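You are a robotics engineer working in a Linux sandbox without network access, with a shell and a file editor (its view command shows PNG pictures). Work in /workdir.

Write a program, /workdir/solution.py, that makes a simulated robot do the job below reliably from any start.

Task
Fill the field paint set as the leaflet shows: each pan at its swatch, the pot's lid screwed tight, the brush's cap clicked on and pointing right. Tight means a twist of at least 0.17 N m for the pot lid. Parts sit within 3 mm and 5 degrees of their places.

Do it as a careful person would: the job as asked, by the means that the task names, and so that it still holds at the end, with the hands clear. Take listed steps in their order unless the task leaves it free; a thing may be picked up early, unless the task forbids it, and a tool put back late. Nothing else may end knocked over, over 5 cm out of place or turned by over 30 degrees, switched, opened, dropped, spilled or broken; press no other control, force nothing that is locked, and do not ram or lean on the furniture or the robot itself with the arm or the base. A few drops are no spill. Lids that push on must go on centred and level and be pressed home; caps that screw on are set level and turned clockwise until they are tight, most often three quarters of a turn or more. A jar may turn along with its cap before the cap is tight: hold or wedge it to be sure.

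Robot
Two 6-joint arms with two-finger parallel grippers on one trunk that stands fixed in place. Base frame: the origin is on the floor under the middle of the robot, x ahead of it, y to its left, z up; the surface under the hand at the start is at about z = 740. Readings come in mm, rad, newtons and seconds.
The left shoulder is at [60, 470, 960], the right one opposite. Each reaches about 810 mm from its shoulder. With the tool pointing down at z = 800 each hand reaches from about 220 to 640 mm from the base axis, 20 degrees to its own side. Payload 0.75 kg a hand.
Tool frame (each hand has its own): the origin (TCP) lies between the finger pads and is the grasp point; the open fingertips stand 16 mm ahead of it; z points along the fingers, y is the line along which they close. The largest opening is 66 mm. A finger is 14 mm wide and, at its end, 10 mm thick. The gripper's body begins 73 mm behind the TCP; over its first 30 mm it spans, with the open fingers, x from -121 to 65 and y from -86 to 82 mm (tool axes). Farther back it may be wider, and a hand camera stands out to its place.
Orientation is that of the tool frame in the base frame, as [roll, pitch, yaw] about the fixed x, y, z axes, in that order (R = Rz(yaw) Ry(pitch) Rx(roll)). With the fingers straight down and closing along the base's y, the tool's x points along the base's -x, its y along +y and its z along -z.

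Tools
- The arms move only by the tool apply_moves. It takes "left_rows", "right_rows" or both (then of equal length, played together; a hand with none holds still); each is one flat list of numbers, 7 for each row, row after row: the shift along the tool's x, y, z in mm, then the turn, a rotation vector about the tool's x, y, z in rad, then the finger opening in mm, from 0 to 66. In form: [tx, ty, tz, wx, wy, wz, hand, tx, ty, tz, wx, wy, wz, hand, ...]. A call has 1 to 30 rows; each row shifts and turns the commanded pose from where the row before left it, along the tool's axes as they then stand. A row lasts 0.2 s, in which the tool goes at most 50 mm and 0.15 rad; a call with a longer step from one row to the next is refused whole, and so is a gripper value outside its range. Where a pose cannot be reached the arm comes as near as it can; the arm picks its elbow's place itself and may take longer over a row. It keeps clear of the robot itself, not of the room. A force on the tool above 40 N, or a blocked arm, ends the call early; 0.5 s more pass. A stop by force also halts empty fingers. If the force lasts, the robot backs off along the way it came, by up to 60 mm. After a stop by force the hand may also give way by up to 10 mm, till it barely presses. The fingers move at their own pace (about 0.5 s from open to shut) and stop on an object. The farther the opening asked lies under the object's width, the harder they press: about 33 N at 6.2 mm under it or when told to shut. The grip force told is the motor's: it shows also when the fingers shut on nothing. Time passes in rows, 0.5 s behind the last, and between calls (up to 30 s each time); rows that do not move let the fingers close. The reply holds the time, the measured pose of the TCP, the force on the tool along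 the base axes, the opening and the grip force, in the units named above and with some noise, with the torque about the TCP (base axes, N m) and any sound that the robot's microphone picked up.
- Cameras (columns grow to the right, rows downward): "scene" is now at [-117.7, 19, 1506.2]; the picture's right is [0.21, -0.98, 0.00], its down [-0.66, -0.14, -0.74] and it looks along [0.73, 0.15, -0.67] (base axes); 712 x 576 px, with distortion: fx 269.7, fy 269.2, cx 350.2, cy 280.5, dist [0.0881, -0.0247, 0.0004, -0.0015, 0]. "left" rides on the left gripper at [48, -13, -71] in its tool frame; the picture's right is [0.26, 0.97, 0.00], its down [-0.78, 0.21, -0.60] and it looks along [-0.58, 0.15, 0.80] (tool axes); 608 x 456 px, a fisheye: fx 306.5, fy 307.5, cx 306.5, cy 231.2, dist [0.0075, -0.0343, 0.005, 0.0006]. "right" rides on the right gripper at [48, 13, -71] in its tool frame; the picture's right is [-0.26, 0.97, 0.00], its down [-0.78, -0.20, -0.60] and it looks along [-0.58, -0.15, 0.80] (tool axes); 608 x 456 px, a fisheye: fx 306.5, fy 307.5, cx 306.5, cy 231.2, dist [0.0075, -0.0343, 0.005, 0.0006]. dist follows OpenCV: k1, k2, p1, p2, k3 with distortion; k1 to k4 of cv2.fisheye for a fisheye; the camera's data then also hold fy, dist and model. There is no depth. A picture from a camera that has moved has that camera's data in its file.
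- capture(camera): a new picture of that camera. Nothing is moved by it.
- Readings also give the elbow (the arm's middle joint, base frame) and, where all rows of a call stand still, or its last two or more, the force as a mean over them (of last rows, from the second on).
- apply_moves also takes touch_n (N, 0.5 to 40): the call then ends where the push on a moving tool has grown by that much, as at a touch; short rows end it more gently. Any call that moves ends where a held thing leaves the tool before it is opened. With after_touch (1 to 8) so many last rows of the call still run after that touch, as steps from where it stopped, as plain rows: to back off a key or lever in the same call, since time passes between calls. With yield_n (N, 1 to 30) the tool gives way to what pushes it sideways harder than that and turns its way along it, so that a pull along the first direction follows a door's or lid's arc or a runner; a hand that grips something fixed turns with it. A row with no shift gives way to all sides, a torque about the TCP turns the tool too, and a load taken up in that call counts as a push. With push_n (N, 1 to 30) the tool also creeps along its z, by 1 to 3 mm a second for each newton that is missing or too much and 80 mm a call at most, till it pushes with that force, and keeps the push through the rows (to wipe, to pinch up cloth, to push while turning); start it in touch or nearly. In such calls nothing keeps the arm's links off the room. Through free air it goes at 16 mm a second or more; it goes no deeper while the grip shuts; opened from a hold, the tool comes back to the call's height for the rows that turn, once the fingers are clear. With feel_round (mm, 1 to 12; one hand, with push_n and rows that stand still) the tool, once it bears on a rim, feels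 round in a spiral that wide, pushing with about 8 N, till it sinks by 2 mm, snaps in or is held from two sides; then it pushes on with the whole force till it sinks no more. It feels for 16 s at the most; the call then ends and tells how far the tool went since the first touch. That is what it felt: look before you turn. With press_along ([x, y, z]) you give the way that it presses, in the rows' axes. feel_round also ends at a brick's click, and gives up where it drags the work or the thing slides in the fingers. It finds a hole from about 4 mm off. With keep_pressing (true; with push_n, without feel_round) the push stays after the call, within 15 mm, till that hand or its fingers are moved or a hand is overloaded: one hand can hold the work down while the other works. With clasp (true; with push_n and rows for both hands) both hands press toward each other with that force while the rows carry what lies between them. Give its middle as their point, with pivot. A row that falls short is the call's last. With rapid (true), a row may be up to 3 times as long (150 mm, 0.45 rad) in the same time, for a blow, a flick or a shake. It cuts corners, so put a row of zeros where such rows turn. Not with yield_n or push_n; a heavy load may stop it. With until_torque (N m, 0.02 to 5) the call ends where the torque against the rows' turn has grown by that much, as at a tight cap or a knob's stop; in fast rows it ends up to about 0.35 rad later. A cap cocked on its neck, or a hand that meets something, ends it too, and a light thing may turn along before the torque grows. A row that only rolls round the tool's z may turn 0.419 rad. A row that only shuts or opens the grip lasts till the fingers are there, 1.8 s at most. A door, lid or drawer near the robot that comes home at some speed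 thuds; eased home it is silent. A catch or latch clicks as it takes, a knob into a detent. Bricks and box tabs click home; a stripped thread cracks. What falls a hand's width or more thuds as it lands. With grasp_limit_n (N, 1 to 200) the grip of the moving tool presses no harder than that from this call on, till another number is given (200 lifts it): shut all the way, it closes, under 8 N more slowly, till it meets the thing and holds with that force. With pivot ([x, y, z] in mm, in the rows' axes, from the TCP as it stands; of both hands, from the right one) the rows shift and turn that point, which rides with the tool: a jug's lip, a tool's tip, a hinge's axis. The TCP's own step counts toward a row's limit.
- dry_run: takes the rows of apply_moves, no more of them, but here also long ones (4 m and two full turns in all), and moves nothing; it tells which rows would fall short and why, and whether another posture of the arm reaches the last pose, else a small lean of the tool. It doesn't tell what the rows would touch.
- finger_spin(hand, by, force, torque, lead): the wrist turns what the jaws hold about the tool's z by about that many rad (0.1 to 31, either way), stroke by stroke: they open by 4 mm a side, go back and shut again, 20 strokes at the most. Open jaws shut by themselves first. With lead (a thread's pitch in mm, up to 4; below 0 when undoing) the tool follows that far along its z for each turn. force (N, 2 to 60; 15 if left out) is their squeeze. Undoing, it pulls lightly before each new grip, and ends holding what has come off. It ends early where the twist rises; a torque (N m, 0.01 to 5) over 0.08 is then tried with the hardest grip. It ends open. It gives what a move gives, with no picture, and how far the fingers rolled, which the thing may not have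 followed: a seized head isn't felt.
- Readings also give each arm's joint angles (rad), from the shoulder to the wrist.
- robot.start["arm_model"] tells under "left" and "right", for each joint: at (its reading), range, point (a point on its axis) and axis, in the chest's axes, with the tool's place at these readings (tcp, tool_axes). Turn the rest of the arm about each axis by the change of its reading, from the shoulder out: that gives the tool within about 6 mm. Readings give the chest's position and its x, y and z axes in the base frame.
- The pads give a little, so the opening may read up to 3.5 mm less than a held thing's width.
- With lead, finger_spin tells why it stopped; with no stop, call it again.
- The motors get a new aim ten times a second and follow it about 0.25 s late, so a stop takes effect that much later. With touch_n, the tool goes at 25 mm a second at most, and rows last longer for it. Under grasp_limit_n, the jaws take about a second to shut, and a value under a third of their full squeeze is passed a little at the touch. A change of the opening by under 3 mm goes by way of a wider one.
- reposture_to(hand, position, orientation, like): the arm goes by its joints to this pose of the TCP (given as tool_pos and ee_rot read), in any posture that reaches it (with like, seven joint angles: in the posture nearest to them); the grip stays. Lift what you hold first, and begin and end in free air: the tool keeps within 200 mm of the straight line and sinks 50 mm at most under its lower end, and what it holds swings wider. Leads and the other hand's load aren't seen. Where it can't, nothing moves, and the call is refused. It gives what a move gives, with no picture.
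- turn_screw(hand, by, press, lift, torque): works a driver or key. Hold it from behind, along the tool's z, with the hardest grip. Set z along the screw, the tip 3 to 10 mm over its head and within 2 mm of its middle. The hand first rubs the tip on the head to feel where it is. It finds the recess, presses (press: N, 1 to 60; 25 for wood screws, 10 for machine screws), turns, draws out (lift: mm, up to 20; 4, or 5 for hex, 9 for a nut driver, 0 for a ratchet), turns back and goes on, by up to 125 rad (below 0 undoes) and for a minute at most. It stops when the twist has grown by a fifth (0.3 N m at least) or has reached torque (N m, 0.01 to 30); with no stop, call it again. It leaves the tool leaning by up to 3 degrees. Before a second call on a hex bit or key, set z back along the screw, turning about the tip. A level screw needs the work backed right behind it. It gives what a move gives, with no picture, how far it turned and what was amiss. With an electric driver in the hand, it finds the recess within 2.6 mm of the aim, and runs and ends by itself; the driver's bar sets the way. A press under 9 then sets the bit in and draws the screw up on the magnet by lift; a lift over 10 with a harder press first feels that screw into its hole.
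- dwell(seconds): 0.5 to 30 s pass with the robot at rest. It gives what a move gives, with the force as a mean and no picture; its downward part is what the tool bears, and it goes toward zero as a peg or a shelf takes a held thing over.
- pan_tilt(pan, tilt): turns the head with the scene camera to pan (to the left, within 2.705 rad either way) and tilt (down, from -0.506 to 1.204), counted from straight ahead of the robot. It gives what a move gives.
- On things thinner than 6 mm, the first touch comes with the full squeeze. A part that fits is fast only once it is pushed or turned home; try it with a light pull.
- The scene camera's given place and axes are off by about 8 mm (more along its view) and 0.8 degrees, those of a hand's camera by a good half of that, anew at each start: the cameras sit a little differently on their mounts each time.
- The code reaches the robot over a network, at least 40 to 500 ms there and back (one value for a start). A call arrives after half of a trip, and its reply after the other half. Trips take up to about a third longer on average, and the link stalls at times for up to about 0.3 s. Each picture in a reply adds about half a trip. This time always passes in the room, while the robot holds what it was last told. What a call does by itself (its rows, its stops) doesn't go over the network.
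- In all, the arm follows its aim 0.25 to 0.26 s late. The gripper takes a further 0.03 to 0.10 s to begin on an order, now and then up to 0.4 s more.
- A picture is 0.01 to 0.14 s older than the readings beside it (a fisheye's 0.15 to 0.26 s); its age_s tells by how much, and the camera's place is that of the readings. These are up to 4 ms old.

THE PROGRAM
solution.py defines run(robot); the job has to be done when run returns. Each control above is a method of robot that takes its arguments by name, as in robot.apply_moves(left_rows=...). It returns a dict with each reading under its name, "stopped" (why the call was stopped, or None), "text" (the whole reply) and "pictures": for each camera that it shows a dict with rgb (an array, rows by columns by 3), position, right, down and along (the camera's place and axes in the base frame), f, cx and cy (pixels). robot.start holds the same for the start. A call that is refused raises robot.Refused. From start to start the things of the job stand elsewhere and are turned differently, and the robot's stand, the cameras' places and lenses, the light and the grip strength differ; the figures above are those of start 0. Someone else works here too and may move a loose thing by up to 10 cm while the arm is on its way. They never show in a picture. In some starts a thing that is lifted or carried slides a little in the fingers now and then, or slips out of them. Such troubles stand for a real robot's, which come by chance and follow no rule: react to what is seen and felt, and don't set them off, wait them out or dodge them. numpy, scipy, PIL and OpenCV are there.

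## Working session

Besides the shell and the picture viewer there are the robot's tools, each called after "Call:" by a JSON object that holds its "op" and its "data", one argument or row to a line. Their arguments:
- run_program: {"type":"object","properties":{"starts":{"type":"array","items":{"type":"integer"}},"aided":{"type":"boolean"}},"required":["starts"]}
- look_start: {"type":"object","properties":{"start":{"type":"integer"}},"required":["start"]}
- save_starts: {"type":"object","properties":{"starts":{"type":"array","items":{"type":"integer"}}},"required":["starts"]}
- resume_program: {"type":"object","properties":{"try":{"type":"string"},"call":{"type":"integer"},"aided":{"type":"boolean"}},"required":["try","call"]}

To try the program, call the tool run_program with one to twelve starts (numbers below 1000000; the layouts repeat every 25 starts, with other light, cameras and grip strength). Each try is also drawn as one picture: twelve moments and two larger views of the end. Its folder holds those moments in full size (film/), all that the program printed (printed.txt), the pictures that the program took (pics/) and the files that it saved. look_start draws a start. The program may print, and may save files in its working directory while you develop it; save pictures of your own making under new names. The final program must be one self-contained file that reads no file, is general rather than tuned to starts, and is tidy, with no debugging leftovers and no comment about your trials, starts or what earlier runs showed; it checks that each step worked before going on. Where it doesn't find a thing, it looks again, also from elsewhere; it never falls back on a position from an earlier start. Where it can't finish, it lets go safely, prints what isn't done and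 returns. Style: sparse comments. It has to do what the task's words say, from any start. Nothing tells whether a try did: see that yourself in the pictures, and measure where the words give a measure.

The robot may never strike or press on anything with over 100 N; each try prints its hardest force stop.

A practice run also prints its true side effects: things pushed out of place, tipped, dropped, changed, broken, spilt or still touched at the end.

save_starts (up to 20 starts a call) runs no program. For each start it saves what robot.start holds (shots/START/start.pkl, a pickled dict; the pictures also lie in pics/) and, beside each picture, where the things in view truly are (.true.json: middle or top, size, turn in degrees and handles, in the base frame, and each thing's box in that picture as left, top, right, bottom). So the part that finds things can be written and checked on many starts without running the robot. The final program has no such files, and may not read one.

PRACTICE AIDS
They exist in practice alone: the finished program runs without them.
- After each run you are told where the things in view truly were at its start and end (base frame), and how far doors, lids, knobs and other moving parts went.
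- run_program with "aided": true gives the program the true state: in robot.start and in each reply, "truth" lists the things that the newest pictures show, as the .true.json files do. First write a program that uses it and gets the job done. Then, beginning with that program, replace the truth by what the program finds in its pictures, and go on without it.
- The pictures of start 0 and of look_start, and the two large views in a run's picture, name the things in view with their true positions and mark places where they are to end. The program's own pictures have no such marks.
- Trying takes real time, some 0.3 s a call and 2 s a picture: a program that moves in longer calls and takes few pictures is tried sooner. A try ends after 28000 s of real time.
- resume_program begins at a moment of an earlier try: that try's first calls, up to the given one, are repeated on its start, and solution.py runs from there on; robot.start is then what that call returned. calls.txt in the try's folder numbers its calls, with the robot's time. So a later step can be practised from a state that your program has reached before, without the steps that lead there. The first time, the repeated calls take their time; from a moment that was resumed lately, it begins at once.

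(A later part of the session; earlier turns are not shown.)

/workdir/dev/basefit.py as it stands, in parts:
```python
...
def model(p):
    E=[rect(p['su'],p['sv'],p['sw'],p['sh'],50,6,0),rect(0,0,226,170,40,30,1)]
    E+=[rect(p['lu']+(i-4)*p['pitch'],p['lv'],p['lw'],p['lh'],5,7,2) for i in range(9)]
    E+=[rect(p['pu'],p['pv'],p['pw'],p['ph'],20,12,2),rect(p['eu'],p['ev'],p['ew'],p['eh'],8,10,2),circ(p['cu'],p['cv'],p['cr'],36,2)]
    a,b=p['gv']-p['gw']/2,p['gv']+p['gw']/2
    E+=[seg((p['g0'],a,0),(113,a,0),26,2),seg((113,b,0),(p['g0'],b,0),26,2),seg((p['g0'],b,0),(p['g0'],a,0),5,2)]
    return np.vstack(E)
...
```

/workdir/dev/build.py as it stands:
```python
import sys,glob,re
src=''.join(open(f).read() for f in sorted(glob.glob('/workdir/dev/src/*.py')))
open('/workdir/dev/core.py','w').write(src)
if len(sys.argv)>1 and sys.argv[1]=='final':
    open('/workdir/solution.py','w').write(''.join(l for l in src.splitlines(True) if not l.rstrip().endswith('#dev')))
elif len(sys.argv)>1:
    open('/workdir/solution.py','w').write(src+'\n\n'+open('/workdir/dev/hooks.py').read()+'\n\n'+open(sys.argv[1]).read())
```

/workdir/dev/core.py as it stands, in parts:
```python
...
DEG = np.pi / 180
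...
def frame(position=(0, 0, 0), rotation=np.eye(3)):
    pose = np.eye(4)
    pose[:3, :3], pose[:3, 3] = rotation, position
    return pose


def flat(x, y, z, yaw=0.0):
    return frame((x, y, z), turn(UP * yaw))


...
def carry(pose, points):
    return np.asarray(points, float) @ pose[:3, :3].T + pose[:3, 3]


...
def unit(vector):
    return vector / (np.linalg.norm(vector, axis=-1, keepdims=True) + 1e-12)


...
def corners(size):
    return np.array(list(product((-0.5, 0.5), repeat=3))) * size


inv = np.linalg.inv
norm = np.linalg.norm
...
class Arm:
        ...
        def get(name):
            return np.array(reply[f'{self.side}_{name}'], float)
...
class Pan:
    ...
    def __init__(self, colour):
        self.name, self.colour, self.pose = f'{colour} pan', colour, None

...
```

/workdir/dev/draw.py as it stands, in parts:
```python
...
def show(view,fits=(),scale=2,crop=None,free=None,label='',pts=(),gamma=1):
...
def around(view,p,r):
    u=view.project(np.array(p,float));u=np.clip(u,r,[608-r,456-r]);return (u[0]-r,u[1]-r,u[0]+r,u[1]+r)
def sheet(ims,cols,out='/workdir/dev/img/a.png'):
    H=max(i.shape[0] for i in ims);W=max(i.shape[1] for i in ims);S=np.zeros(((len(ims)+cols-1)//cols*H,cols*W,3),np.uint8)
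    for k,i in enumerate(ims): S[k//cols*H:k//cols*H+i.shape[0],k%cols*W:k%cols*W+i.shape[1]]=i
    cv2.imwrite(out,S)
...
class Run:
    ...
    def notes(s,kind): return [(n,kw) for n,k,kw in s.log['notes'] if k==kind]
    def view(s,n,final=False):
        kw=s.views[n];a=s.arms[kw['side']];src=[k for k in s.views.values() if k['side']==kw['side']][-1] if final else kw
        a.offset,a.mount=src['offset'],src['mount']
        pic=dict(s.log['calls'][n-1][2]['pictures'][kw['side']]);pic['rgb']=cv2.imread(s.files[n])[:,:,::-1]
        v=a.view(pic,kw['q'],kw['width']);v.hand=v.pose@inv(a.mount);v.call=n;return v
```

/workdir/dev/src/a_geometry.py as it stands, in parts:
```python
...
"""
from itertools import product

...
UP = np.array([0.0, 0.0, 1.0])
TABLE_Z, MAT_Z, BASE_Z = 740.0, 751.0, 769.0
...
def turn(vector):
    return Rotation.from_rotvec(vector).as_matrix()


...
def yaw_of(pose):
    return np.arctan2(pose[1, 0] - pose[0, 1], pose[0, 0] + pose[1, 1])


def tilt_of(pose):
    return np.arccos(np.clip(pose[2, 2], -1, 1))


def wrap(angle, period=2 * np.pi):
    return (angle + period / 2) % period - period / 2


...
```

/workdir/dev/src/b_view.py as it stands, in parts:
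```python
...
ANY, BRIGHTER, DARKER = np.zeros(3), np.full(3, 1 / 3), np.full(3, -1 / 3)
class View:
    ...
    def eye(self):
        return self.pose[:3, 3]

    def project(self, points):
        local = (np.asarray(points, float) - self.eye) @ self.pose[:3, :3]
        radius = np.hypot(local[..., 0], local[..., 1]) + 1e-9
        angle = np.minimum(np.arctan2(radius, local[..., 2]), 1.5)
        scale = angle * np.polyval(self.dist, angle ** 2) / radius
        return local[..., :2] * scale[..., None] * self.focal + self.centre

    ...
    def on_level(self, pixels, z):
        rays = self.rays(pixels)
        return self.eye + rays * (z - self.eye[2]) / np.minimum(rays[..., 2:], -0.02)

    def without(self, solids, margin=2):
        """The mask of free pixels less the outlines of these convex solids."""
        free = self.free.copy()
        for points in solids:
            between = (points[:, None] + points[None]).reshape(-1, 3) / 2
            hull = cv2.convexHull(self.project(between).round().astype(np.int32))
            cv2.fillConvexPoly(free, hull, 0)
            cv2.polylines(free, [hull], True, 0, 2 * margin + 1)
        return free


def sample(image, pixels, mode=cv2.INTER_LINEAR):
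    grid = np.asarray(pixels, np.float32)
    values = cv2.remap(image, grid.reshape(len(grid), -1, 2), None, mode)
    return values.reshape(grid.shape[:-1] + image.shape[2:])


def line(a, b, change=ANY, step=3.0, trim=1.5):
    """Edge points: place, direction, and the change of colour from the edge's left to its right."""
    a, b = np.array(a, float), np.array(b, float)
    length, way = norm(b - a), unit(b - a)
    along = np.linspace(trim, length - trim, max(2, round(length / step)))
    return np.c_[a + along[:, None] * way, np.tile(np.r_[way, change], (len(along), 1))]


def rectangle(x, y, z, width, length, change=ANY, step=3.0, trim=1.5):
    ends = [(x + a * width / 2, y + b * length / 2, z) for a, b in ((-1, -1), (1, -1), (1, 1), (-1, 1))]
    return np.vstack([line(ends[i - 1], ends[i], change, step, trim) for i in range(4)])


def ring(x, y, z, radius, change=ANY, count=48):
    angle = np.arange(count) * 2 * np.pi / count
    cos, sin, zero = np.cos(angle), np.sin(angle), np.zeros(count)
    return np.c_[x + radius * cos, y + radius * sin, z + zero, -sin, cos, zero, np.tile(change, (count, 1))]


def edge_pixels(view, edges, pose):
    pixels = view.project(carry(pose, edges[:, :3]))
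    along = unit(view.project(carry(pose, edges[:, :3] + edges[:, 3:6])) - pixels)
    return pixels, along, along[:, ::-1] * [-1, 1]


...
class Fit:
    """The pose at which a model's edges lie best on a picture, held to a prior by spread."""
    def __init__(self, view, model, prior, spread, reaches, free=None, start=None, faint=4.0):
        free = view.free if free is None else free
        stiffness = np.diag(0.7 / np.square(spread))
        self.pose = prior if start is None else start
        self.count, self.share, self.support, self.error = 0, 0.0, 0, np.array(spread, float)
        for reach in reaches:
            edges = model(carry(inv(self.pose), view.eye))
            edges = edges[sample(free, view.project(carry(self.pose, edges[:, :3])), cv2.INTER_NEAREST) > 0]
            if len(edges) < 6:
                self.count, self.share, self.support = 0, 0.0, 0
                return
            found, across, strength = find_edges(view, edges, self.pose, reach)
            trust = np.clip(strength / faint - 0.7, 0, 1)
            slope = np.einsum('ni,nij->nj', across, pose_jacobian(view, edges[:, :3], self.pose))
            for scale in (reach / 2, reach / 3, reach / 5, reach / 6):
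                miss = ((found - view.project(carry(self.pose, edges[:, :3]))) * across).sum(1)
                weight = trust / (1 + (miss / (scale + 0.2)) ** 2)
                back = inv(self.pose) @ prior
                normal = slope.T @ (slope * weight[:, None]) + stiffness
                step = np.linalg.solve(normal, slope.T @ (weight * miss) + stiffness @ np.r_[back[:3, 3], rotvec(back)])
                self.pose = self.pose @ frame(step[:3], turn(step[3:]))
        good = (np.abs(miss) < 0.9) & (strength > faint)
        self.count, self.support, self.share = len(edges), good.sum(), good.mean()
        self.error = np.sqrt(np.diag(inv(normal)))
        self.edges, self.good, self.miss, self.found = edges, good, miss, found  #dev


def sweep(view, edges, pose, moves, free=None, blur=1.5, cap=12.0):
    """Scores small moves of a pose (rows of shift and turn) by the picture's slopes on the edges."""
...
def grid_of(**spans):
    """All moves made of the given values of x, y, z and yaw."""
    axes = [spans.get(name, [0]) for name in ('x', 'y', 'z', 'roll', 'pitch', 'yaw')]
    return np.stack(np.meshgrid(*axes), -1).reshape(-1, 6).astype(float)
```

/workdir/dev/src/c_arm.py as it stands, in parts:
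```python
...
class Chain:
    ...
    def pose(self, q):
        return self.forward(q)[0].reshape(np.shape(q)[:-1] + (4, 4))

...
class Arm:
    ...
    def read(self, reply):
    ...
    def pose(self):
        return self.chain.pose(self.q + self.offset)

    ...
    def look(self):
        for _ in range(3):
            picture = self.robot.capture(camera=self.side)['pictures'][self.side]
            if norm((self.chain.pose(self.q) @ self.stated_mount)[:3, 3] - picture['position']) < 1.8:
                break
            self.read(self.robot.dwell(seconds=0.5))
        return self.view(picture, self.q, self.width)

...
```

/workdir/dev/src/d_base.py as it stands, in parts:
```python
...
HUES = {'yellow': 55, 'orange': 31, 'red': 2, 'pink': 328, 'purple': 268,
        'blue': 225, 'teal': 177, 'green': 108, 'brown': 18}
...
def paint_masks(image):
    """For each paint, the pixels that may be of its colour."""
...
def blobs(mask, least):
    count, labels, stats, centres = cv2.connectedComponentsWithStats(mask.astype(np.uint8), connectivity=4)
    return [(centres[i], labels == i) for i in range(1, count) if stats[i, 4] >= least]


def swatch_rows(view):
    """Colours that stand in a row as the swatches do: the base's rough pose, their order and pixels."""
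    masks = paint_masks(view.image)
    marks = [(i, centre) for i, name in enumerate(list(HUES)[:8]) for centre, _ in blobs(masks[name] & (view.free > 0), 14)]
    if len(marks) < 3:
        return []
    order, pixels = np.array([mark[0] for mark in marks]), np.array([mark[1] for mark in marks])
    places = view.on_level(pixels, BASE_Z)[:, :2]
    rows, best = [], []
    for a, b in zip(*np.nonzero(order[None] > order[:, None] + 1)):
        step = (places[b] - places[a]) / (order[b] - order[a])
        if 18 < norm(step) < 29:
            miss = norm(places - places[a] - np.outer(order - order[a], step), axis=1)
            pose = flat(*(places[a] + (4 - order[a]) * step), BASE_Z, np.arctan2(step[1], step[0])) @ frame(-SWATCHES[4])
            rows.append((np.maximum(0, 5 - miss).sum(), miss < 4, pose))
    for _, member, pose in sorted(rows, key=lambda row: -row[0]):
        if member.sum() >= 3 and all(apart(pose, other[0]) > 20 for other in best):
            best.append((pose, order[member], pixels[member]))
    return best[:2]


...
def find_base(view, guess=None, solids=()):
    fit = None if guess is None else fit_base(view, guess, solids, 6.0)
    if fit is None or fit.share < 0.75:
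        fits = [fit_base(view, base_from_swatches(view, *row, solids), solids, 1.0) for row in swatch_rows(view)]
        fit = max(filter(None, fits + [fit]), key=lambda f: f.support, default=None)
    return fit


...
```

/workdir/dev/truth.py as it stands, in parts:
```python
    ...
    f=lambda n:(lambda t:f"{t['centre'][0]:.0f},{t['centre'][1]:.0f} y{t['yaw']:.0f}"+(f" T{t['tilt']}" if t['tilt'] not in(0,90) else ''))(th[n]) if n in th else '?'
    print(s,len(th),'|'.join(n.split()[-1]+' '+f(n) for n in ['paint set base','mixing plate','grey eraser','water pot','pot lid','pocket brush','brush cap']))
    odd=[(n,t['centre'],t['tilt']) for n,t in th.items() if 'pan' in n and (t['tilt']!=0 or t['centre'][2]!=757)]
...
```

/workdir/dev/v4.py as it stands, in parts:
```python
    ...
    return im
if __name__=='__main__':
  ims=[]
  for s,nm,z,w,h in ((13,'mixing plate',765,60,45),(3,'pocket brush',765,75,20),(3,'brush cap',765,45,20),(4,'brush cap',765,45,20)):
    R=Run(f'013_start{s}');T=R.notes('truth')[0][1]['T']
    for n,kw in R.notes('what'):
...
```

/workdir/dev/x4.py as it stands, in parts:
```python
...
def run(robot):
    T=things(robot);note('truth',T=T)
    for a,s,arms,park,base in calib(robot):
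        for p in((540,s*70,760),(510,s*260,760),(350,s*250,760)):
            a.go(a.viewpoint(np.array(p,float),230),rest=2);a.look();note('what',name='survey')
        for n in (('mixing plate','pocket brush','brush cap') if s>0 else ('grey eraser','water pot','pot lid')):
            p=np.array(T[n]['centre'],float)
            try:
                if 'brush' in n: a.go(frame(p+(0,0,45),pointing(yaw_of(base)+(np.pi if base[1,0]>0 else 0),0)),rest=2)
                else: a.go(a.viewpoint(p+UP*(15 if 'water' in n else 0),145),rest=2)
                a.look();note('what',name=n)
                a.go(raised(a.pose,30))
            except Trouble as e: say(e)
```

View /workdir/dev/img/a.png

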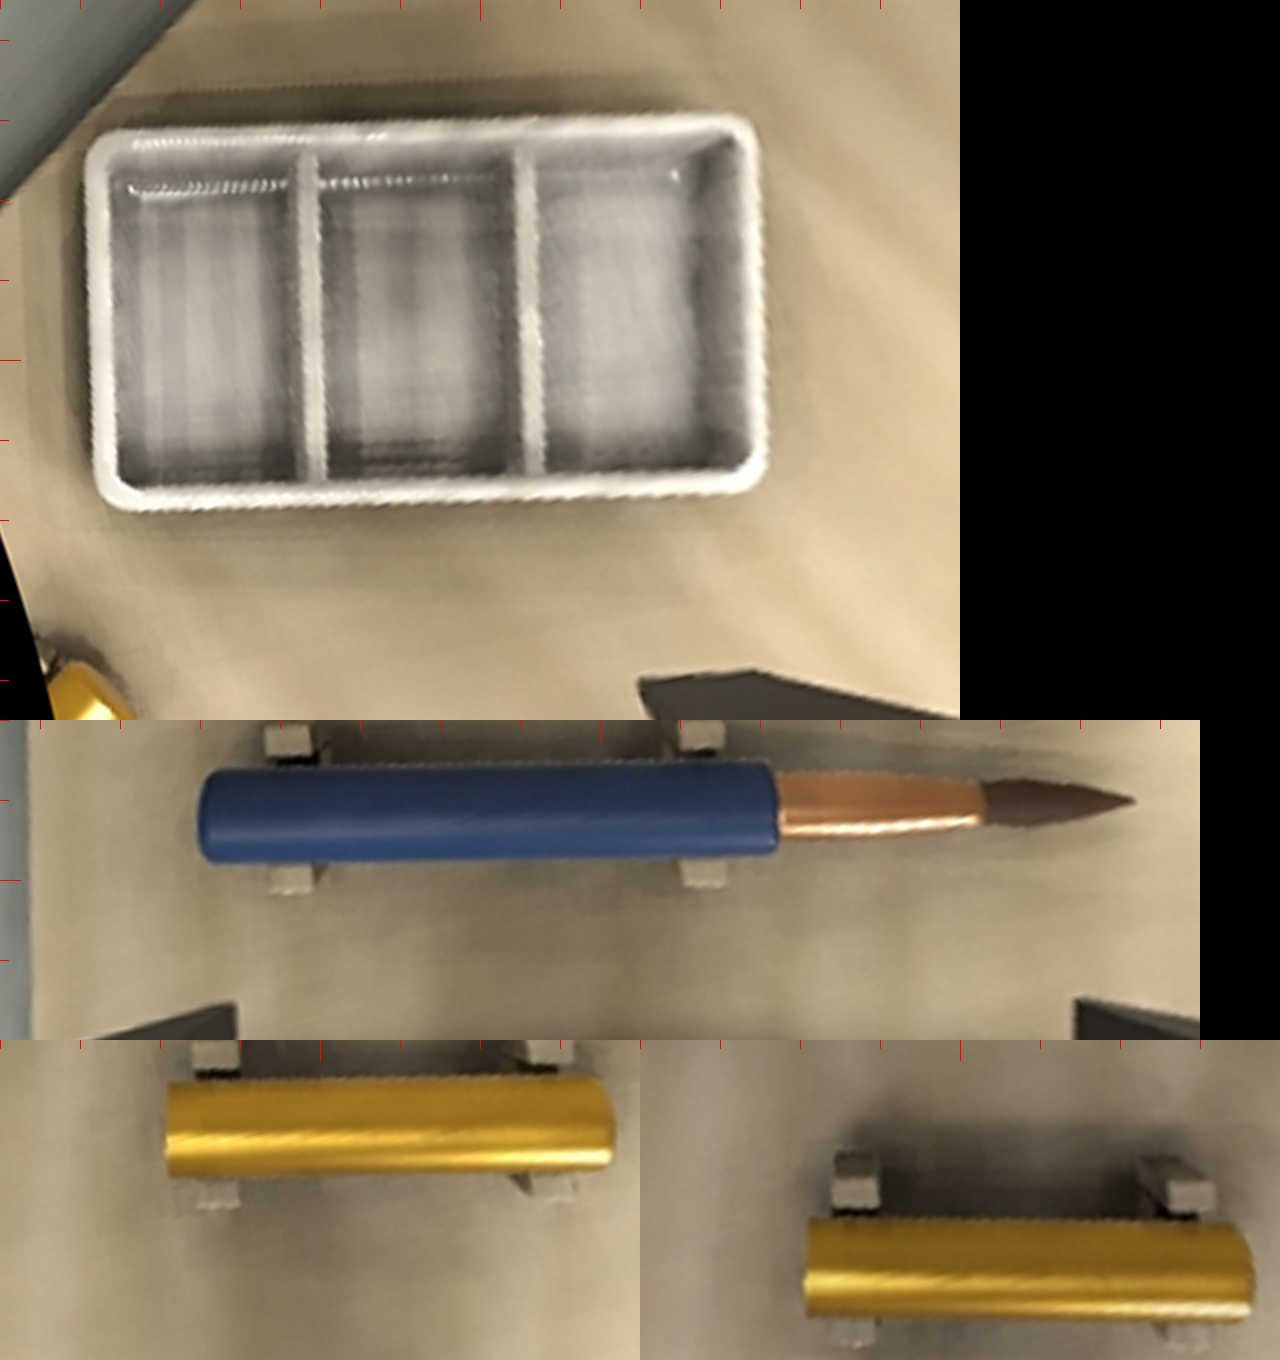

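```bash
cd /workdir/dev; python - <<'E'
s=open('src/c_arm.py').read()
s=s.replace("- picture['position']) < 1.8:","- picture['position']) < 5:")
open('src/c_arm.py','w').write(s)
s=open('src/b_view.py').read()
s=s.replace('''def edge_pixels(view''','''def outline(points, eye, rounding=0.0, change=ANY, step=2.0):
    """Edge points round a convex solid as seen from eye, with the solid on their left."""
    rays = points - eye
    ahead = unit(rays.mean(0))
    across = unit(np.cross(ahead, (0.6, 0.8, 0.01)))
    plane = rays @ np.c_[across, np.cross(across, ahead)] / (rays @ ahead)[:, None]
    ends = points[cv2.convexHull(plane.astype(np.float32), returnPoints=False)[:, 0]]
    sides = np.roll(ends, -1, 0) - ends
    starts = np.r_[0, np.cumsum(norm(sides, axis=1))]
    along = np.arange(step / 2, starts[-1], step)
    side = np.searchsorted(starts, along) - 1
    way = unit(sides[side])
    place = ends[side] + way * (along - starts[side])[:, None]
    return np.c_[place + rounding * unit(np.cross(way, eye - place)), way, np.tile(change, (len(way), 1))]


def drum(*levels, axis=2):
    """Points of a round solid with these (height, radius) pairs."""
    return np.roll(np.vstack([ring(0, 0, z, radius, count=36)[:, :3] for z, radius in levels]), axis - 2, 1)


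def edge_pixels(view''')
open('src/b_view.py','w').write(s)
E
cat > v5.py <<'E'
from draw import *
from scipy.optimize import minimize
import sys
D={}
for s in (0,3,4,8,13,15,16,22):
    R=Run(f'013_start{s}');T=R.notes('truth')[0][1]['T']
    for n,kw in R.notes('what'):
        if kw['name']!='survey': D.setdefault(kw['name'],[]).append((s,R.view(n if n in R.views else n-1,True),T[kw['name']]))
def pot(p): return lambda eye: np.vstack([ring(0,0,20,p[0],BRIGHTER),outline(drum((-20+p[4],21-p[4]),(p[2],21-p[4]),(20-p[4],p[1]-p[4])),eye,p[4])])
def lid(p): return lambda eye: outline(drum((-6,p[0]),(6-p[1],p[0]),(6,p[0]-p[1])),eye,0,BRIGHTER)
def eraser(p): return lambda eye: outline(corners(np.array([p[0],p[1],14])-2*p[2]),eye,p[2])
def plate(p):
    e=[rectangle(0,0,7,p[0],p[1],BRIGHTER,trim=5)]+[rectangle(s*p[2],0,p[3],p[4],p[1],DARKER,trim=3) for s in(-1,1)]
    e=np.vstack([e[0]]+[k[np.abs(k[:,4])>.5] for k in e[1:]])
    return lambda eye: np.vstack([e,outline(drum((7-p[7],3),(-7+p[7],3-p[8]))[:,None].repeat(4,1).reshape(-1,4,3).__add__(corners([p[5]-6-2*p[7],p[6]-6-2*p[7],0])[::2]).reshape(-1,3),eye,p[7],step=3)])
M={'water pot':(pot,[16.5,18.5,10,0,1]),'pot lid':(lid,[22,1]),'grey eraser':(eraser,[24,36,1.5]),'mixing plate':(plate,[79.4,42.4,13.7,4,2.8,85,48,1,1])}
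nm=sys.argv[1];model,p0=M[nm];ims=[];S=[]
for s,v,t in D[nm]:
    if t['tilt']: continue
    g=flat(*t['centre'],t['yaw']*DEG);g[2,3]=(751 if t['centre'][2]>750 else 740)+t['size'][2]/2
    e=model(p0)(carry(inv(g),v.eye));mv=grid_of(x=np.arange(-20,21,1.),y=np.arange(-20,21,1.));m=mv[sweep(v,e,g,mv).argmax()];g=g@frame(m[:3])
    f=Fit(v,model(p0),g,(5,5,1.5,.01,.01,.1),(7,5,3,2,2));S.append((v,g,f.pose))
def cost(p):
    c=0
    for v,g,P in S:
        f=Fit(v,model(p),g,(5,5,1.5,.01,.01,.1),(3,2),start=P);c+=np.mean(np.minimum(f.miss**2,2))
    return c/len(S)
r=minimize(cost,p0,method='Nelder-Mead',options=dict(maxfev=150,initial_simplex=np.vstack([p0,p0+np.eye(len(p0))*.7])));print(r.x,cost(p0),r.fun)
for v,g,P in S:
    f=Fit(v,model(r.x),g,(5,5,1.5,.01,.01,.1),(3,2,2),start=P);print(round(f.share,2),(f.pose[2,3]-g[2,3]).round(1),end=' | ')
    ims.append(show(v,[f],scale=2.8 if 'plate' not in nm else 1.4,crop=around(v,f.pose[:3,3],60 if 'plate' not in nm else 120)))
sheet(ims[:4],4,f'img/{nm.split()[-1]}.png')
E
python build.py; (python v5.py "water pot"; echo; python v5.py "pot lid"; echo) > /tmp/a.txt & python v5.py "grey eraser"; echo; python v5.py "mixing plate"; echo; wait; cat /tmp/a.txt
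python -c "
import cv2,numpy as np
cv2.imwrite('/workdir/dev/img/a.png',np.vstack([cv2.imread(f'/workdir/dev/img/{n}.png') for n in('pot','lid','eraser','plate')]))"
```

```text
[24.13 36.66  1.72] 0.33952462066603467 0.2722800757926548
0.91 -3.7 | 0.86 -2.1 | 0.92 -0.6 | 0.91 -1.4 | 0.86 -2.4 | 
[79.19 42.38 14.03  3.85  2.77 85.27 48.22  1.28  0.88] 0.2509745586590981 0.13994795609083166
0.99 -0.6 | 0.94 -0.0 | 0.96 -0.2 | 0.96 -0.4 | 
[16.39 18.29  7.59  2.73  1.36] 0.23528326348754364 0.17662771325462848
0.92 -0.1 | 0.95 0.4 | 0.94 0.8 | 0.96 0.6 | 0.92 1.3 | 0.96 0.1 | 0.93 0.7 | 0.97 0.7 | 
[21.9  2.8] 0.09101545186904027 0.06481657605313981
1.0 0.7 | 1.0 1.7 | 0.99 3.2 | 1.0 2.8 | 0.99 2.9 | 0.97 1.1 | 0.99 2.9 | 0.96 2.0 | 
```

View /workdir/dev/img/a.png

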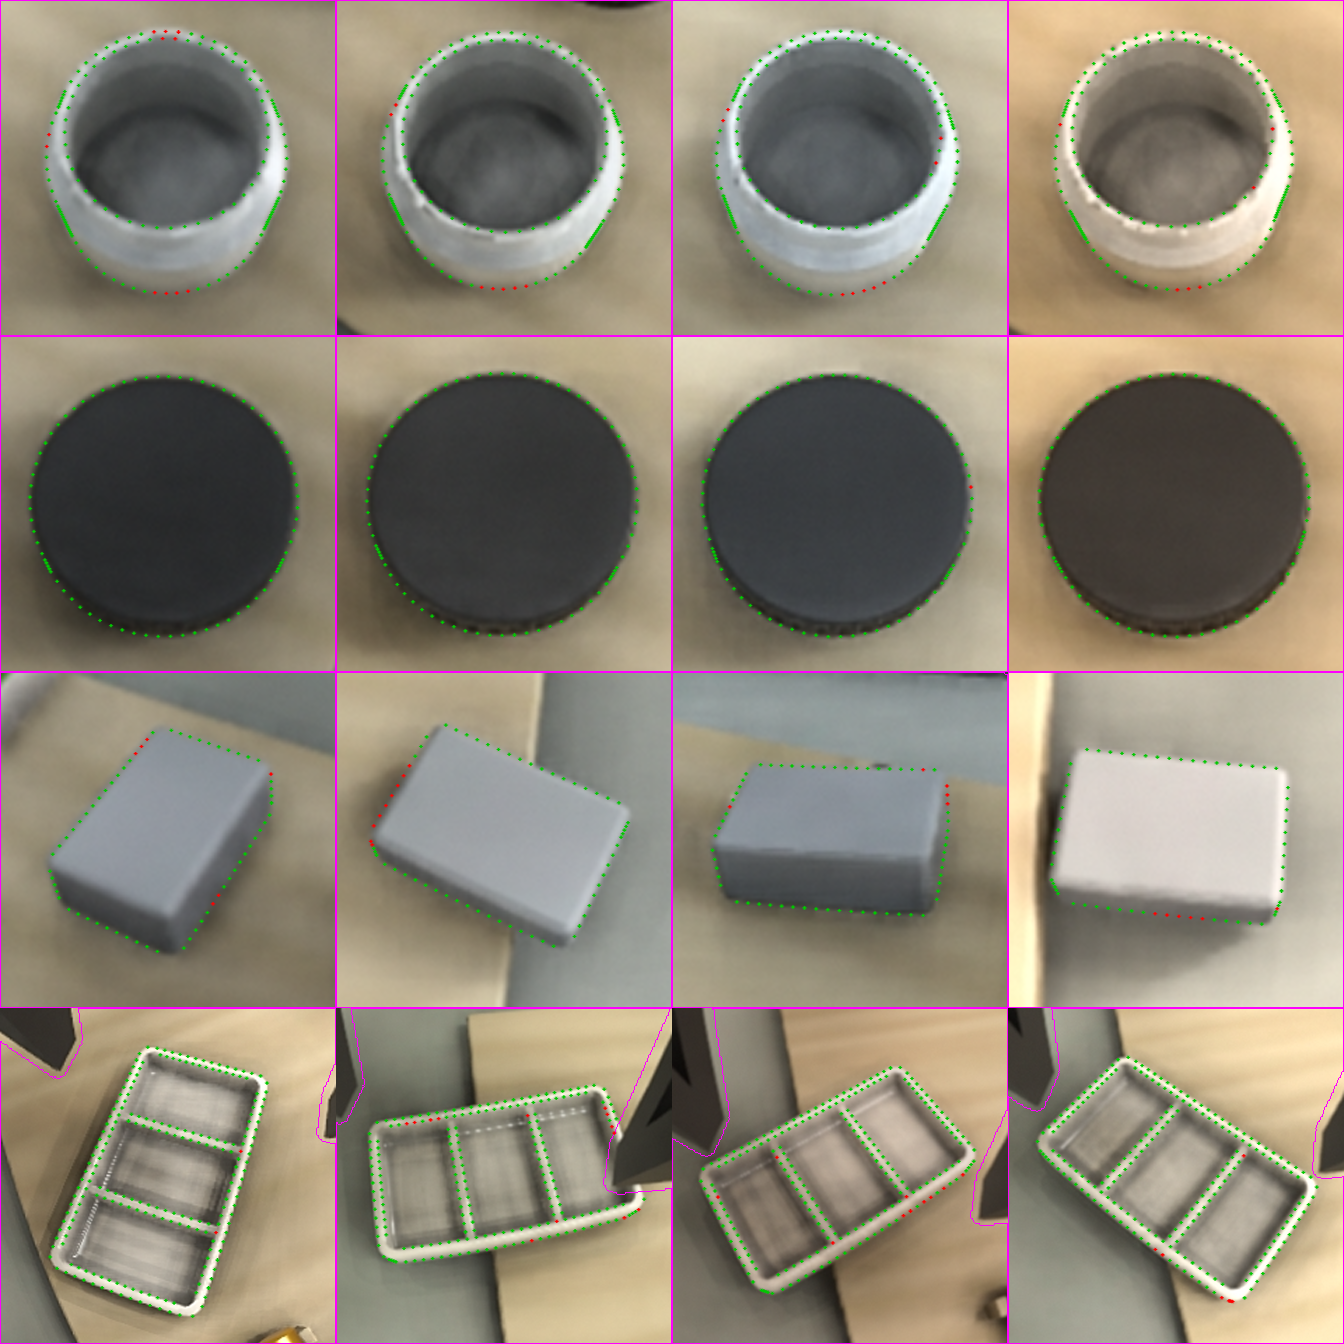

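```bash
cd /workdir/dev; cat > src/e_things.py <<'E'


# ---------------------------------------------------------------- the loose things

PIXEL = 1.5
FIELD = (190.0, 690.0), (-480.0, 520.0)


def level_picture(view, z):
    """The picture as a plan at height z: its logarithm, where it is free, and each pixel's place."""
    middle = view.on_level(view.centre, z)
    spans = [np.arange(max(low, at - 270), min(high, at + 270), PIXEL) for (low, high), at in zip(FIELD, middle)]
    places = np.stack(np.meshgrid(*spans, [z]), -1)[:, :, 0]
    if min(places.shape[:2]) < 80:
        return None
    pixels = view.project(places)
    return np.log(sample(view.image, pixels) + 8), sample(view.free, pixels, cv2.INTER_NEAREST) > 0, places


def ridges(plan):
    return np.minimum(cv2.morphologyEx(plan[..., 2], cv2.MORPH_TOPHAT, np.ones((5, 5))), 0.2)


def colour_at(view, pose, points):
    """Hue, saturation and value of the picture at these points of a thing."""
    colour = np.median(sample(view.image, view.project(carry(pose, points))), 0)
    return cv2.cvtColor(colour[None, None] / 255, cv2.COLOR_RGB2HSV)[0, 0]


class Thing:
    """A part of the set. period is the turn about z that leaves it the same, or 0 if any does."""
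    period, faint, tilts = np.pi, 4.0, [(0, 0)]

    def __init__(self):
        self.pose = self.sighting = None
        self.placed = False

    @property
    def solid(self):
        return corners(self.size)

    def fit(self, view, guess, spread, reaches=(5, 3, 2, 2), free=None, start=None):
        return Fit(view, self.edges, guess, spread, reaches, free, start, self.faint)

    def looks_right(self, view, pose):
        return True

    def guesses(self, view):
        """Where a plan of the picture is most like the thing's pattern."""
        level = level_picture(view, MAT_Z + self.size[2] - 2)
        if level is None:
            return
        plan, free, places = level
        feature = self.feature(plan).astype(np.float32)
        weight = cv2.blur(free.astype(np.float32), (41, 41)) + 1e-6
        feature = cv2.GaussianBlur(np.where(free, feature, cv2.blur(feature * free, (41, 41)) / weight), (0, 0), 1)
        half = int(norm(self.size[:2]) / 2 / PIXEL) + 4
        x, y = np.meshgrid(*[np.arange(-half, half + 1) * PIXEL] * 2)
        yaws = np.arange(0, np.pi if self.period else 0.01, 3 / self.size.max())
        patterns = [self.pattern(x * np.cos(yaw) + y * np.sin(yaw), y * np.cos(yaw) - x * np.sin(yaw)) for yaw in yaws]
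        scores = np.array([cv2.filter2D(feature, -1, pattern.astype(np.float32)) for pattern in patterns])
        best = scores.max(0) * free
        for _ in range(4):
            row, column = np.unravel_index(best.argmax(), best.shape)
            cv2.circle(best, (int(column), int(row)), 12, 0, -1)
            for flip in (0, np.pi)[:1 + (self.period > np.pi)]:
                yield flat(*places[row, column, :2], MAT_Z + self.size[2] / 2, yaws[scores[:, row, column].argmax()] + flip)

    def settle(self, view, guess):
        """The best fit near a guess, lying level if that explains the picture as well."""
        fits = [self.fit(view, guess, (5, 5, 6, 0.01, 0.01, 0.15), (8, 5, 3, 2, 2))]
        if fits[0].share > 0.25 and self.looks_right(view, fits[0].pose):
            for tilt in self.tilts:
                tilted = fits[0].pose @ frame(rotation=turn((*tilt, 0)))
                fits.append(self.fit(view, tilted, (5, 5, 8, 0.15, 0.15, 0.15), (8, 5, 4, 3, 2, 2)))
        return max(fits, key=lambda fit: fit.quality + 0.06 * (fit is fits[0]))

    def accepts(self, view, fit):
        return (fit.share > 0.72 and fit.seen > 0.6 and TABLE_Z - 5 < fit.pose[2, 3] < BASE_Z + 50
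                and fit.pose[0, 3] < FIELD[0][1] and self.looks_right(view, fit.pose))

    def find(self, view):
        """The fit of the thing wherever this picture shows it, or None."""
        fits = [self.settle(view, guess) for guess in self.guesses(view)]
        return max((fit for fit in fits if self.accepts(view, fit)), key=lambda fit: fit.quality * fit.seen, default=None)


def contrast(inside, around):
    """A pattern that sums to the difference between two regions."""
    around = around & ~inside
    return inside / inside.sum() - around / around.sum()


class Pan(Thing):
    size = np.array([19.0, 30.0, 13.0])
    paint = (17.15, 28.15)
    faint = 12.0

    def __init__(self, colour):
        super().__init__()
        self.name, self.colour = f'{colour} pan', colour

    def fit(self, view, guess, spread, reaches=(5, 3, 2, 2), free=None, start=None):
        middle = view.project(carry(guess if start is None else start, grid_of(x=(-3, 0, 3), y=(-6, 0, 6), z=(6.5,))[:, :3]))
        lack = 256 - np.median(sample(view.image, middle), 0)
        edges = rectangle(0, 0, 6.5, *self.paint, lack / lack.sum(), step=1.5)
        return Fit(view, lambda eye: edges, guess, spread, reaches, free, start, self.faint)

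    def guesses(self, view):
        for _, blob in blobs(view.paints[self.colour] & (view.free > 0), 25):
            border = max(cv2.findContours(blob.astype(np.uint8), cv2.RETR_EXTERNAL, cv2.CHAIN_APPROX_NONE)[0], key=len)
            points = view.on_level(border[:, 0], MAT_Z + 13)
            centre, sides, angle = cv2.minAreaRect(points[:, :2].astype(np.float32))
            if 11 < min(sides) < 24 and 22 < max(sides) < 38:
                yield flat(*centre, MAT_Z + 6.5, (angle + 90 * (sides[0] > sides[1])) * DEG)


class Eraser(Thing):
    name, size = 'eraser', np.array([23.8, 36.0, 14.0])
    tilts = [(0.35, 0), (-0.35, 0), (0, 0.35), (0, -0.35)]

    def edges(self, eye):
        top = rectangle(0, 0, 6.5, *(self.size[:2] - 1), DARKER, step=2.5, trim=3)
        near = (np.cross(top[:, 3:6], UP) * unit(eye - top[:, :3])).sum(1) > 0.2
        return np.vstack([outline(corners(self.size - 3.4), eye, 1.7), top[near]])

    @staticmethod
    def feature(plan):
        blueness = plan[..., 2] - plan[..., 1]
        grey = np.ptp(plan - np.median(plan[np.abs(blueness) < 0.25].reshape(-1, 3), 0), axis=-1) < 0.3
        return np.where(grey, cv2.equalizeHist(np.clip(160 + 400 * blueness, 0, 255).astype(np.uint8)), 0)

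    @staticmethod
    def pattern(x, y):
        return contrast((abs(x) < 11) & (abs(y) < 17), (abs(x) < 19) & (abs(y) < 25))

    def looks_right(self, view, pose):
        top = sample(view.image, view.project(carry(pose, grid_of(x=(-8, 0, 8), y=(-14, -5, 5, 14), z=(7,))[:, :3])))
        return np.ptp(top.mean(0)) < 0.27 * top.max() and top.std(0).max() < 0.07 * top.mean()


class Plate(Thing):
    name, size = 'mixing plate', np.array([85.0, 48.0, 14.0])
    tilts = [(0.15, 0), (-0.15, 0), (0, 0.15), (0, -0.15)]
    inner = np.vstack([rectangle(0, 0, 7, 79.1, 42.3, BRIGHTER, trim=5)]
                      + [line((x + 1.4 * side, -21 * side, 3.9), (x + 1.4 * side, 21 * side, 3.9), DARKER, trim=3)
                         for x in (-14, 14) for side in (1, -1)])
    shell = (corners((76.5, 39.5, 0))[::2, None] + drum((5.7, 3), (-5.7, 2.1))[::3]).reshape(-1, 3)
    feature = staticmethod(ridges)

    def edges(self, eye):
        return np.vstack([self.inner, outline(self.shell, eye, 1.3, step=3)])

    @staticmethod
    def pattern(x, y):
        whole = (abs(x) < 44) & (abs(y) < 25.5)
        return contrast(whole & ((abs(x) > 38) | (abs(y) > 19.5) | (abs(abs(x) - 14) < 3)), whole)


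class Pot(Thing):
    name, size, period = 'pot', np.array([42.0, 42.0, 40.0]), 0
    mouth = ring(0, 0, 20, 16.45, BRIGHTER)
    solid = drum((-20, 21), (8, 21), (20, 18.4))
    shell = drum((-18.6, 19.6), (7.6, 19.6), (18.6, 16.95))
    feature = staticmethod(ridges)

    def edges(self, eye):
        return np.vstack([self.mouth, outline(self.shell, eye, 1.4, step=2.5)])

    @staticmethod
    def pattern(x, y):
        return contrast(abs(np.hypot(x, y) - 17.5) < 2.5, np.hypot(x, y) < 24)


class Lid(Thing):
    name, size, period, faint = 'lid', np.array([44.5, 44.5, 12.0]), 0, 8.0
    solid = drum((-6, 22.25), (3.5, 22.25), (6, 19.75))

    def edges(self, eye):
        return outline(self.solid, eye, 0, BRIGHTER)

    @staticmethod
    def feature(plan):
        return -plan.max(-1)

    @staticmethod
    def pattern(x, y):
        return contrast(np.hypot(x, y) < 21, np.hypot(x, y) < 31)


class Brush(Thing):
    """Its pose is that of the handle's middle, with x toward the bristles."""
    name, size, period = 'brush', np.array([72.0, 12.0, 12.0]), 2 * np.pi
    handle = drum((-36, 4.6), (-34.6, 5.9), (35.2, 5.9), (36, 5.2), axis=0)
    head = drum((36, 4), (48, 4), (62, 2.8), (68, 2.8), (80.5, 0.2), axis=0)
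    solid = np.vstack([handle, head])

    def edges(self, eye):
        head = outline(self.head, eye)
        return np.vstack([outline(self.handle, eye, 0, (0.6, 0.3, -0.3)), head[(head[:, 0] > 42) & (head[:, 0] < 78)]])

    @staticmethod
    def feature(plan):
        return np.clip(plan[..., 2] - plan[..., 0], 0.15, 0.5)

    @staticmethod
    def pattern(x, y):
        return contrast((abs(x) < 35) & (abs(y) < 5.5), (abs(x) < 41) & (abs(y) < 12))

    def looks_right(self, view, pose):
        hue, saturation, _ = colour_at(view, pose, grid_of(x=range(-30, 31, 10))[:, :3])
        return abs(hue - 220) < 35 and saturation > 0.15


class Cap(Thing):
    """Its x runs from the mouth to the shut end."""
    name, size, period = 'cap', np.array([54.0, 12.0, 12.0]), 2 * np.pi
    solid = drum((-27, 6), (25, 6), (26.4, 5.2), (27, 4), axis=0)

    def edges(self, eye):
        return outline(self.solid, eye, 0, (-0.3, 0, 0.7), step=1.5)

    @staticmethod
    def feature(plan):
        return np.clip(plan[..., 1] - plan[..., 2], 0.5, 1.0)

    @staticmethod
    def pattern(x, y):
        return contrast((abs(x) < 26) & (abs(y) < 5.5), (abs(x) < 33) & (abs(y) < 12))

    def looks_right(self, view, pose):
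        hue, saturation, _ = colour_at(view, pose, grid_of(x=range(-20, 21, 5))[:, :3])
        return abs(hue - 43) < 14 and saturation > 0.55
E
python - <<'E'
s=open('/workdir/dev/src/b_view.py').read()
s=s.replace('''        self.count, self.share, self.support, self.error = 0, 0.0, 0, np.array(spread, float)
        for reach in reaches:
            edges = model(carry(inv(self.pose), view.eye))
            edges = edges[sample(free, view.project(carry(self.pose, edges[:, :3])), cv2.INTER_NEAREST) > 0]
            if len(edges) < 6:
                self.count, self.share, self.support = 0, 0.0, 0
                return
''','''        self.seen = self.share = self.support = self.quality = 0.0
        for reach in reaches:
            edges = model(carry(inv(self.pose), view.eye))
            seen = sample(free, view.project(carry(self.pose, edges[:, :3])), cv2.INTER_NEAREST) > 0
            edges = edges[seen]
            if len(edges) < 6:
                return
''').replace('''        self.count, self.support, self.share = len(edges), good.sum(), good.mean()
        self.error = np.sqrt(np.diag(inv(normal)))
''','''        self.seen, self.share, self.support = seen.mean(), good.mean(), good.sum()
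        self.quality = np.mean(trust / (1 + (miss / 0.7) ** 2))
''').replace('''    def project(self, points):''','''    @cached_property
    def paints(self):
        return paint_masks(self.image)

    def project(self, points):''')
open('/workdir/dev/src/b_view.py','w').write(s)
s=open('/workdir/dev/src/a_geometry.py').read()
s=s.replace("from itertools import product","from functools import cached_property\nfrom itertools import product")
open('/workdir/dev/src/a_geometry.py','w').write(s)
s=open('/workdir/dev/src/d_base.py').read()
s=s.replace("    masks = paint_masks(view.image)\n    marks = [(i, centre) for i, name in enumerate(list(HUES)[:8]) for centre, _ in blobs(masks[name] &","    marks = [(i, centre) for i, name in enumerate(list(HUES)[:8]) for centre, _ in blobs(view.paints[name] &")
open('/workdir/dev/src/d_base.py','w').write(s)
E
cat > t5.py <<'E'
from draw import *
import sys,time
NM={'eraser':'grey eraser','mixing plate':'mixing plate','pot':'water pot','lid':'pot lid','brush':'pocket brush','cap':'brush cap'}
def tpose(th,T):
    t=T[NM.get(th.name) or th.name.replace(' pan',' full pan')];c=np.array(t['centre'],float);yaw=t['yaw']*DEG
    if th.name in('brush','cap'):
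        yaw+=np.pi/2
        if th.name=='brush': c-=22*np.array([np.cos(yaw),np.sin(yaw),0])
    return flat(*c,yaw),t['tilt']%90
def data(starts=(0,3,4,8,13,15,16,22)):
    for s in starts:
        R=Run(f'013_start{s}');T=R.notes('truth')[0][1]['T'];V=[R.view(n,True) for n in sorted(R.views)]
        b=find_base(V[0]) or find_base(V[1]);t=T['paint set base']
        W=flat(*b.pose[:2,3],0,yaw_of(b.pose))@inv(flat(*t['centre'][:2],0,t['yaw']*DEG))
        yield s,T,V,W
if __name__=='__main__':
  TH=[eval(n+'()') if n!='Pan' else None for n in sys.argv[1].split(',')]
  if None in TH: TH=[Pan(c) for c in HUES]
  stat={};ims=[]
  for s,T,V,W in data():
    for th in TH:
        P,tilt=tpose(th,T);P=W@P;row=''
        for v in V:
            t0=time.time();f=th.find(v);stat.setdefault('t',[]).append(time.time()-t0)
            d=norm(v.eye-P[:3,3]);vis=(sample(v.free,v.project(carry(P,corners(th.size))),cv2.INTER_NEAREST)>0).all() and d<300 and (v.eye[2]-P[2,3])/d>.55
            if f is None: c='-' if vis else ' '
            else:
                e=inv(P)@f.pose;c='X' if norm(e[:3,3])>25 else 'y' if th.period and abs(wrap(yaw_of(e),th.period))>.2 else 't' if abs(tilt_of(f.pose)/DEG-tilt)>7 else 'z' if abs(f.pose[2,3]-P[2,3])>5 else 'o'
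            if c in sys.argv[2]: ims.append(show(v,[f],scale=1.8,crop=around(v,(f.pose if f else P)[:3,3],60),label=f'{s} {v.call} {c} {d:.0f} '+(f'{f.share:.2f} {tilt_of(f.pose)/DEG:.0f} {f.pose[2,3]-P[2,3]:.0f}' if f else '')))
            row+=c;stat[c]=stat.get(c,0)+1
        if len(TH)<9 or set(row)&set('Xy-'): print(f'{s:2d} {th.name:12s} |{row}| {tilt}')
  stat['t_']=np.mean(stat['t']) if isinstance(stat['t'],list) else 0;print({k:v for k,v in stat.items() if not isinstance(v,list)})
  if ims: sheet(ims[:24],6)
E
sed -i "s/stat.setdefault('t',\[\])/stat.setdefault('T',[])/; s/stat\['t_'\]=.*else 0;/stat['T']=np.mean(stat['T']);/" t5.py
python build.py; python t5.py Pot,Lid,Brush,Cap q > /tmp/a.txt & python t5.py Eraser,Plate 'X-yt' | sort -k2,2 -s; wait; sort -k2,2 -s /tmp/a.txt
```

```text
 0 eraser       |o      o o zooz o  oo | 0
 3 eraser       |                -X t  | 0
 4 eraser       |     o oo      oo  o  | 0
 8 eraser       |   X         X    --- | 23
13 eraser       | XX XX  X   X    - - X| 0
15 eraser       |           X X    --- | 29
16 eraser       |X  X        XX    z-o | 25
22 eraser       |  X         XX   - t  | 0
 0 mixing plate |       oo             | 7
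 3 mixing plate |      ooo o           | 12
 4 mixing plate |      ooo o           | 10
 8 mixing plate |      ooo o           | 12
13 mixing plate |oo    oooooo          | 0
15 mixing plate |     oooo o           | 0
16 mixing plate |      ooo o           | 0
22 mixing plate |      o o oo o        | 0
{'T': np.float64(1.1204511611299082), 'o': 51, ' ': 266, 'z': 3, '-': 11, 'X': 19, 't': 2}
 0 brush        | z  z  zyoz  z        | 0
 3 brush        |tz  o oz oo zz  z     | 0
 4 brush        |zz  o o  oo  z        | 0
 8 brush        |tz  X    oz zz        | 0
13 brush        |zX  X   ooo zz        | 0
15 brush        |zz tz X  oo zz  z     | 0
16 brush        |zz  t  X zo tz  z     | 0
22 brush        |zz  t z  oo zz  y     | 0
 0 cap          | X X   t  y X X       | 0
 3 cap          | y Xo  y  z   X     X | 0
 4 cap          |zz     yzzy           | 0
 8 cap          | y        y  zX       | 0
13 cap          | z     y  y   X       | 0
15 cap          |yy  y  -  t   X y     | 0
16 cap          |   Xy  -z y   X       | 0
22 cap          | X     -  y   X     X | 0
 0 lid          |o o  X        X  oo oo| 0
 3 lid          | oo      o oo  o  o oo| 0
 4 lid          |oXo o      oX oX oo oo| 0
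 8 lid          |  o     X  oX  o oooXo| 0
13 lid          |oXo        oX    oo oo| 0
15 lid          |oXo        oX oo ooXXo| 0
16 lid          |o o         X    oo Xo| 0
22 lid          |o o        oX  o oo Xo| 0
{'T': np.float64(0.6156306144866076), ' ': 477, 't': 9, 'o': 109, 'X': 42, 'z': 44, 'y': 18, '-': 5}
 0 pot          |  t  o            o o | 0
 3 pot          |  o         o     o o | 0
 4 pot          |  o        o   o  o o | 0
 8 pot          | X  X       -     o o | 0
13 pot          |  o        oo     o o | 0
15 pot          |  oX       o- oo  o o | 0
16 pot          |       X    o     o o | 0
22 pot          |  o         o     o o | 0
```

```bash
cd /workdir/dev; python - <<'E'
s=open('src/e_things.py').read()
s=s.replace('''    def accepts(self, view, fit):
        return (fit.share > 0.72 and fit.seen > 0.6 and TABLE_Z - 5 < fit.pose[2, 3] < BASE_Z + 50
                and fit.pose[0, 3] < FIELD[0][1] and self.looks_right(view, fit.pose))
''','''    def accepts(self, view, fit):
        place = fit.pose[:3, 3]
        return (fit.share > 0.72 and fit.seen > 0.6 and TABLE_Z - 5 < place[2] < BASE_Z + 50
                and view.covers(place) and self.looks_right(view, fit.pose))
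''').replace('''    return np.log(sample(view.image, pixels) + 8), sample(view.free, pixels, cv2.INTER_NEAREST) > 0, places''','''    return np.log(sample(view.image, pixels) + 8), view.covers(places), places''').replace('''FIELD = (190.0, 690.0), (-480.0, 520.0)
''','').replace("    middle = view.on_level(view.centre, z)\n","").replace("at - 270","at - 240").replace("at + 270","at + 240").replace("zip(FIELD, middle)","zip(FIELD, view.eye)").replace('''    pixels = view.project(places)
    return np.log(sample(view.image, pixels)''','''    return np.log(sample(view.image, view.project(places))''')
open('src/e_things.py','w').write(s)
s=open('src/b_view.py').read()
s=s.replace('''    def without(self''','''    def covers(self, points):
        """Whether points lie in the working field and are seen from near and from above."""
        points = np.atleast_2d(points)
        back = self.eye - points
        within = np.all([(points[..., i] > low) & (points[..., i] < high) for i, (low, high) in enumerate(FIELD)], 0)
        return (within & (norm(back, axis=-1) < 310) & (unit(back)[..., 2] > 0.5)
                & (sample(self.lit, self.project(points), cv2.INTER_NEAREST) > 0))

    def without(self''')
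open('src/b_view.py','w').write(s)
s=open('src/e_things.py').read()
s=s.replace('''    return np.log(sample(view.image, view.project(places)) + 8), view.covers(places), places''','''    pixels = view.project(places)
    free = view.covers(places) & (sample(view.free, pixels, cv2.INTER_NEAREST) > 0)
    return (np.log(sample(view.image, pixels) + 8), free, places) if free.sum() > 1000 else None''')
open('src/e_things.py','w').write(s)
s=open('src/a_geometry.py').read()
s=s.replace("769.0\n","769.0\nFIELD = (190.0, 700.0), (-480.0, 520.0)\n",1)
open('src/a_geometry.py','w').write(s)
E
sed -i "s/if ims: sheet(ims\[:24\],6)/if ims: sheet(ims[:18],6,'img\/'+sys.argv[3]+'.png')/; s/if len(TH)<9 or set(row)&set('Xy-'): print/if len(sys.argv)>4: print/" t5.py
python build.py; python t5.py Pot,Lid,Cap 'X-' b > /tmp/a.txt & python t5.py Eraser 'X-yt' c; wait; cat /tmp/a.txt
python -c "
import cv2,numpy as np
cv2.imwrite('/workdir/dev/img/a.png',np.vstack([cv2.imread(f'/workdir/dev/img/{n}.png') for n in 'bc']))"
```

```text
{'T': np.float64(0.44587070969018067), ' ': 148, 'o': 8, '-': 10, 'X': 8, 'z': 1, 't': 1}
{'T': np.float64(0.4066035882993178), ' ': 425, 'o': 63, 'X': 20, 't': 2, 'z': 8, 'y': 8, '-': 2}
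```

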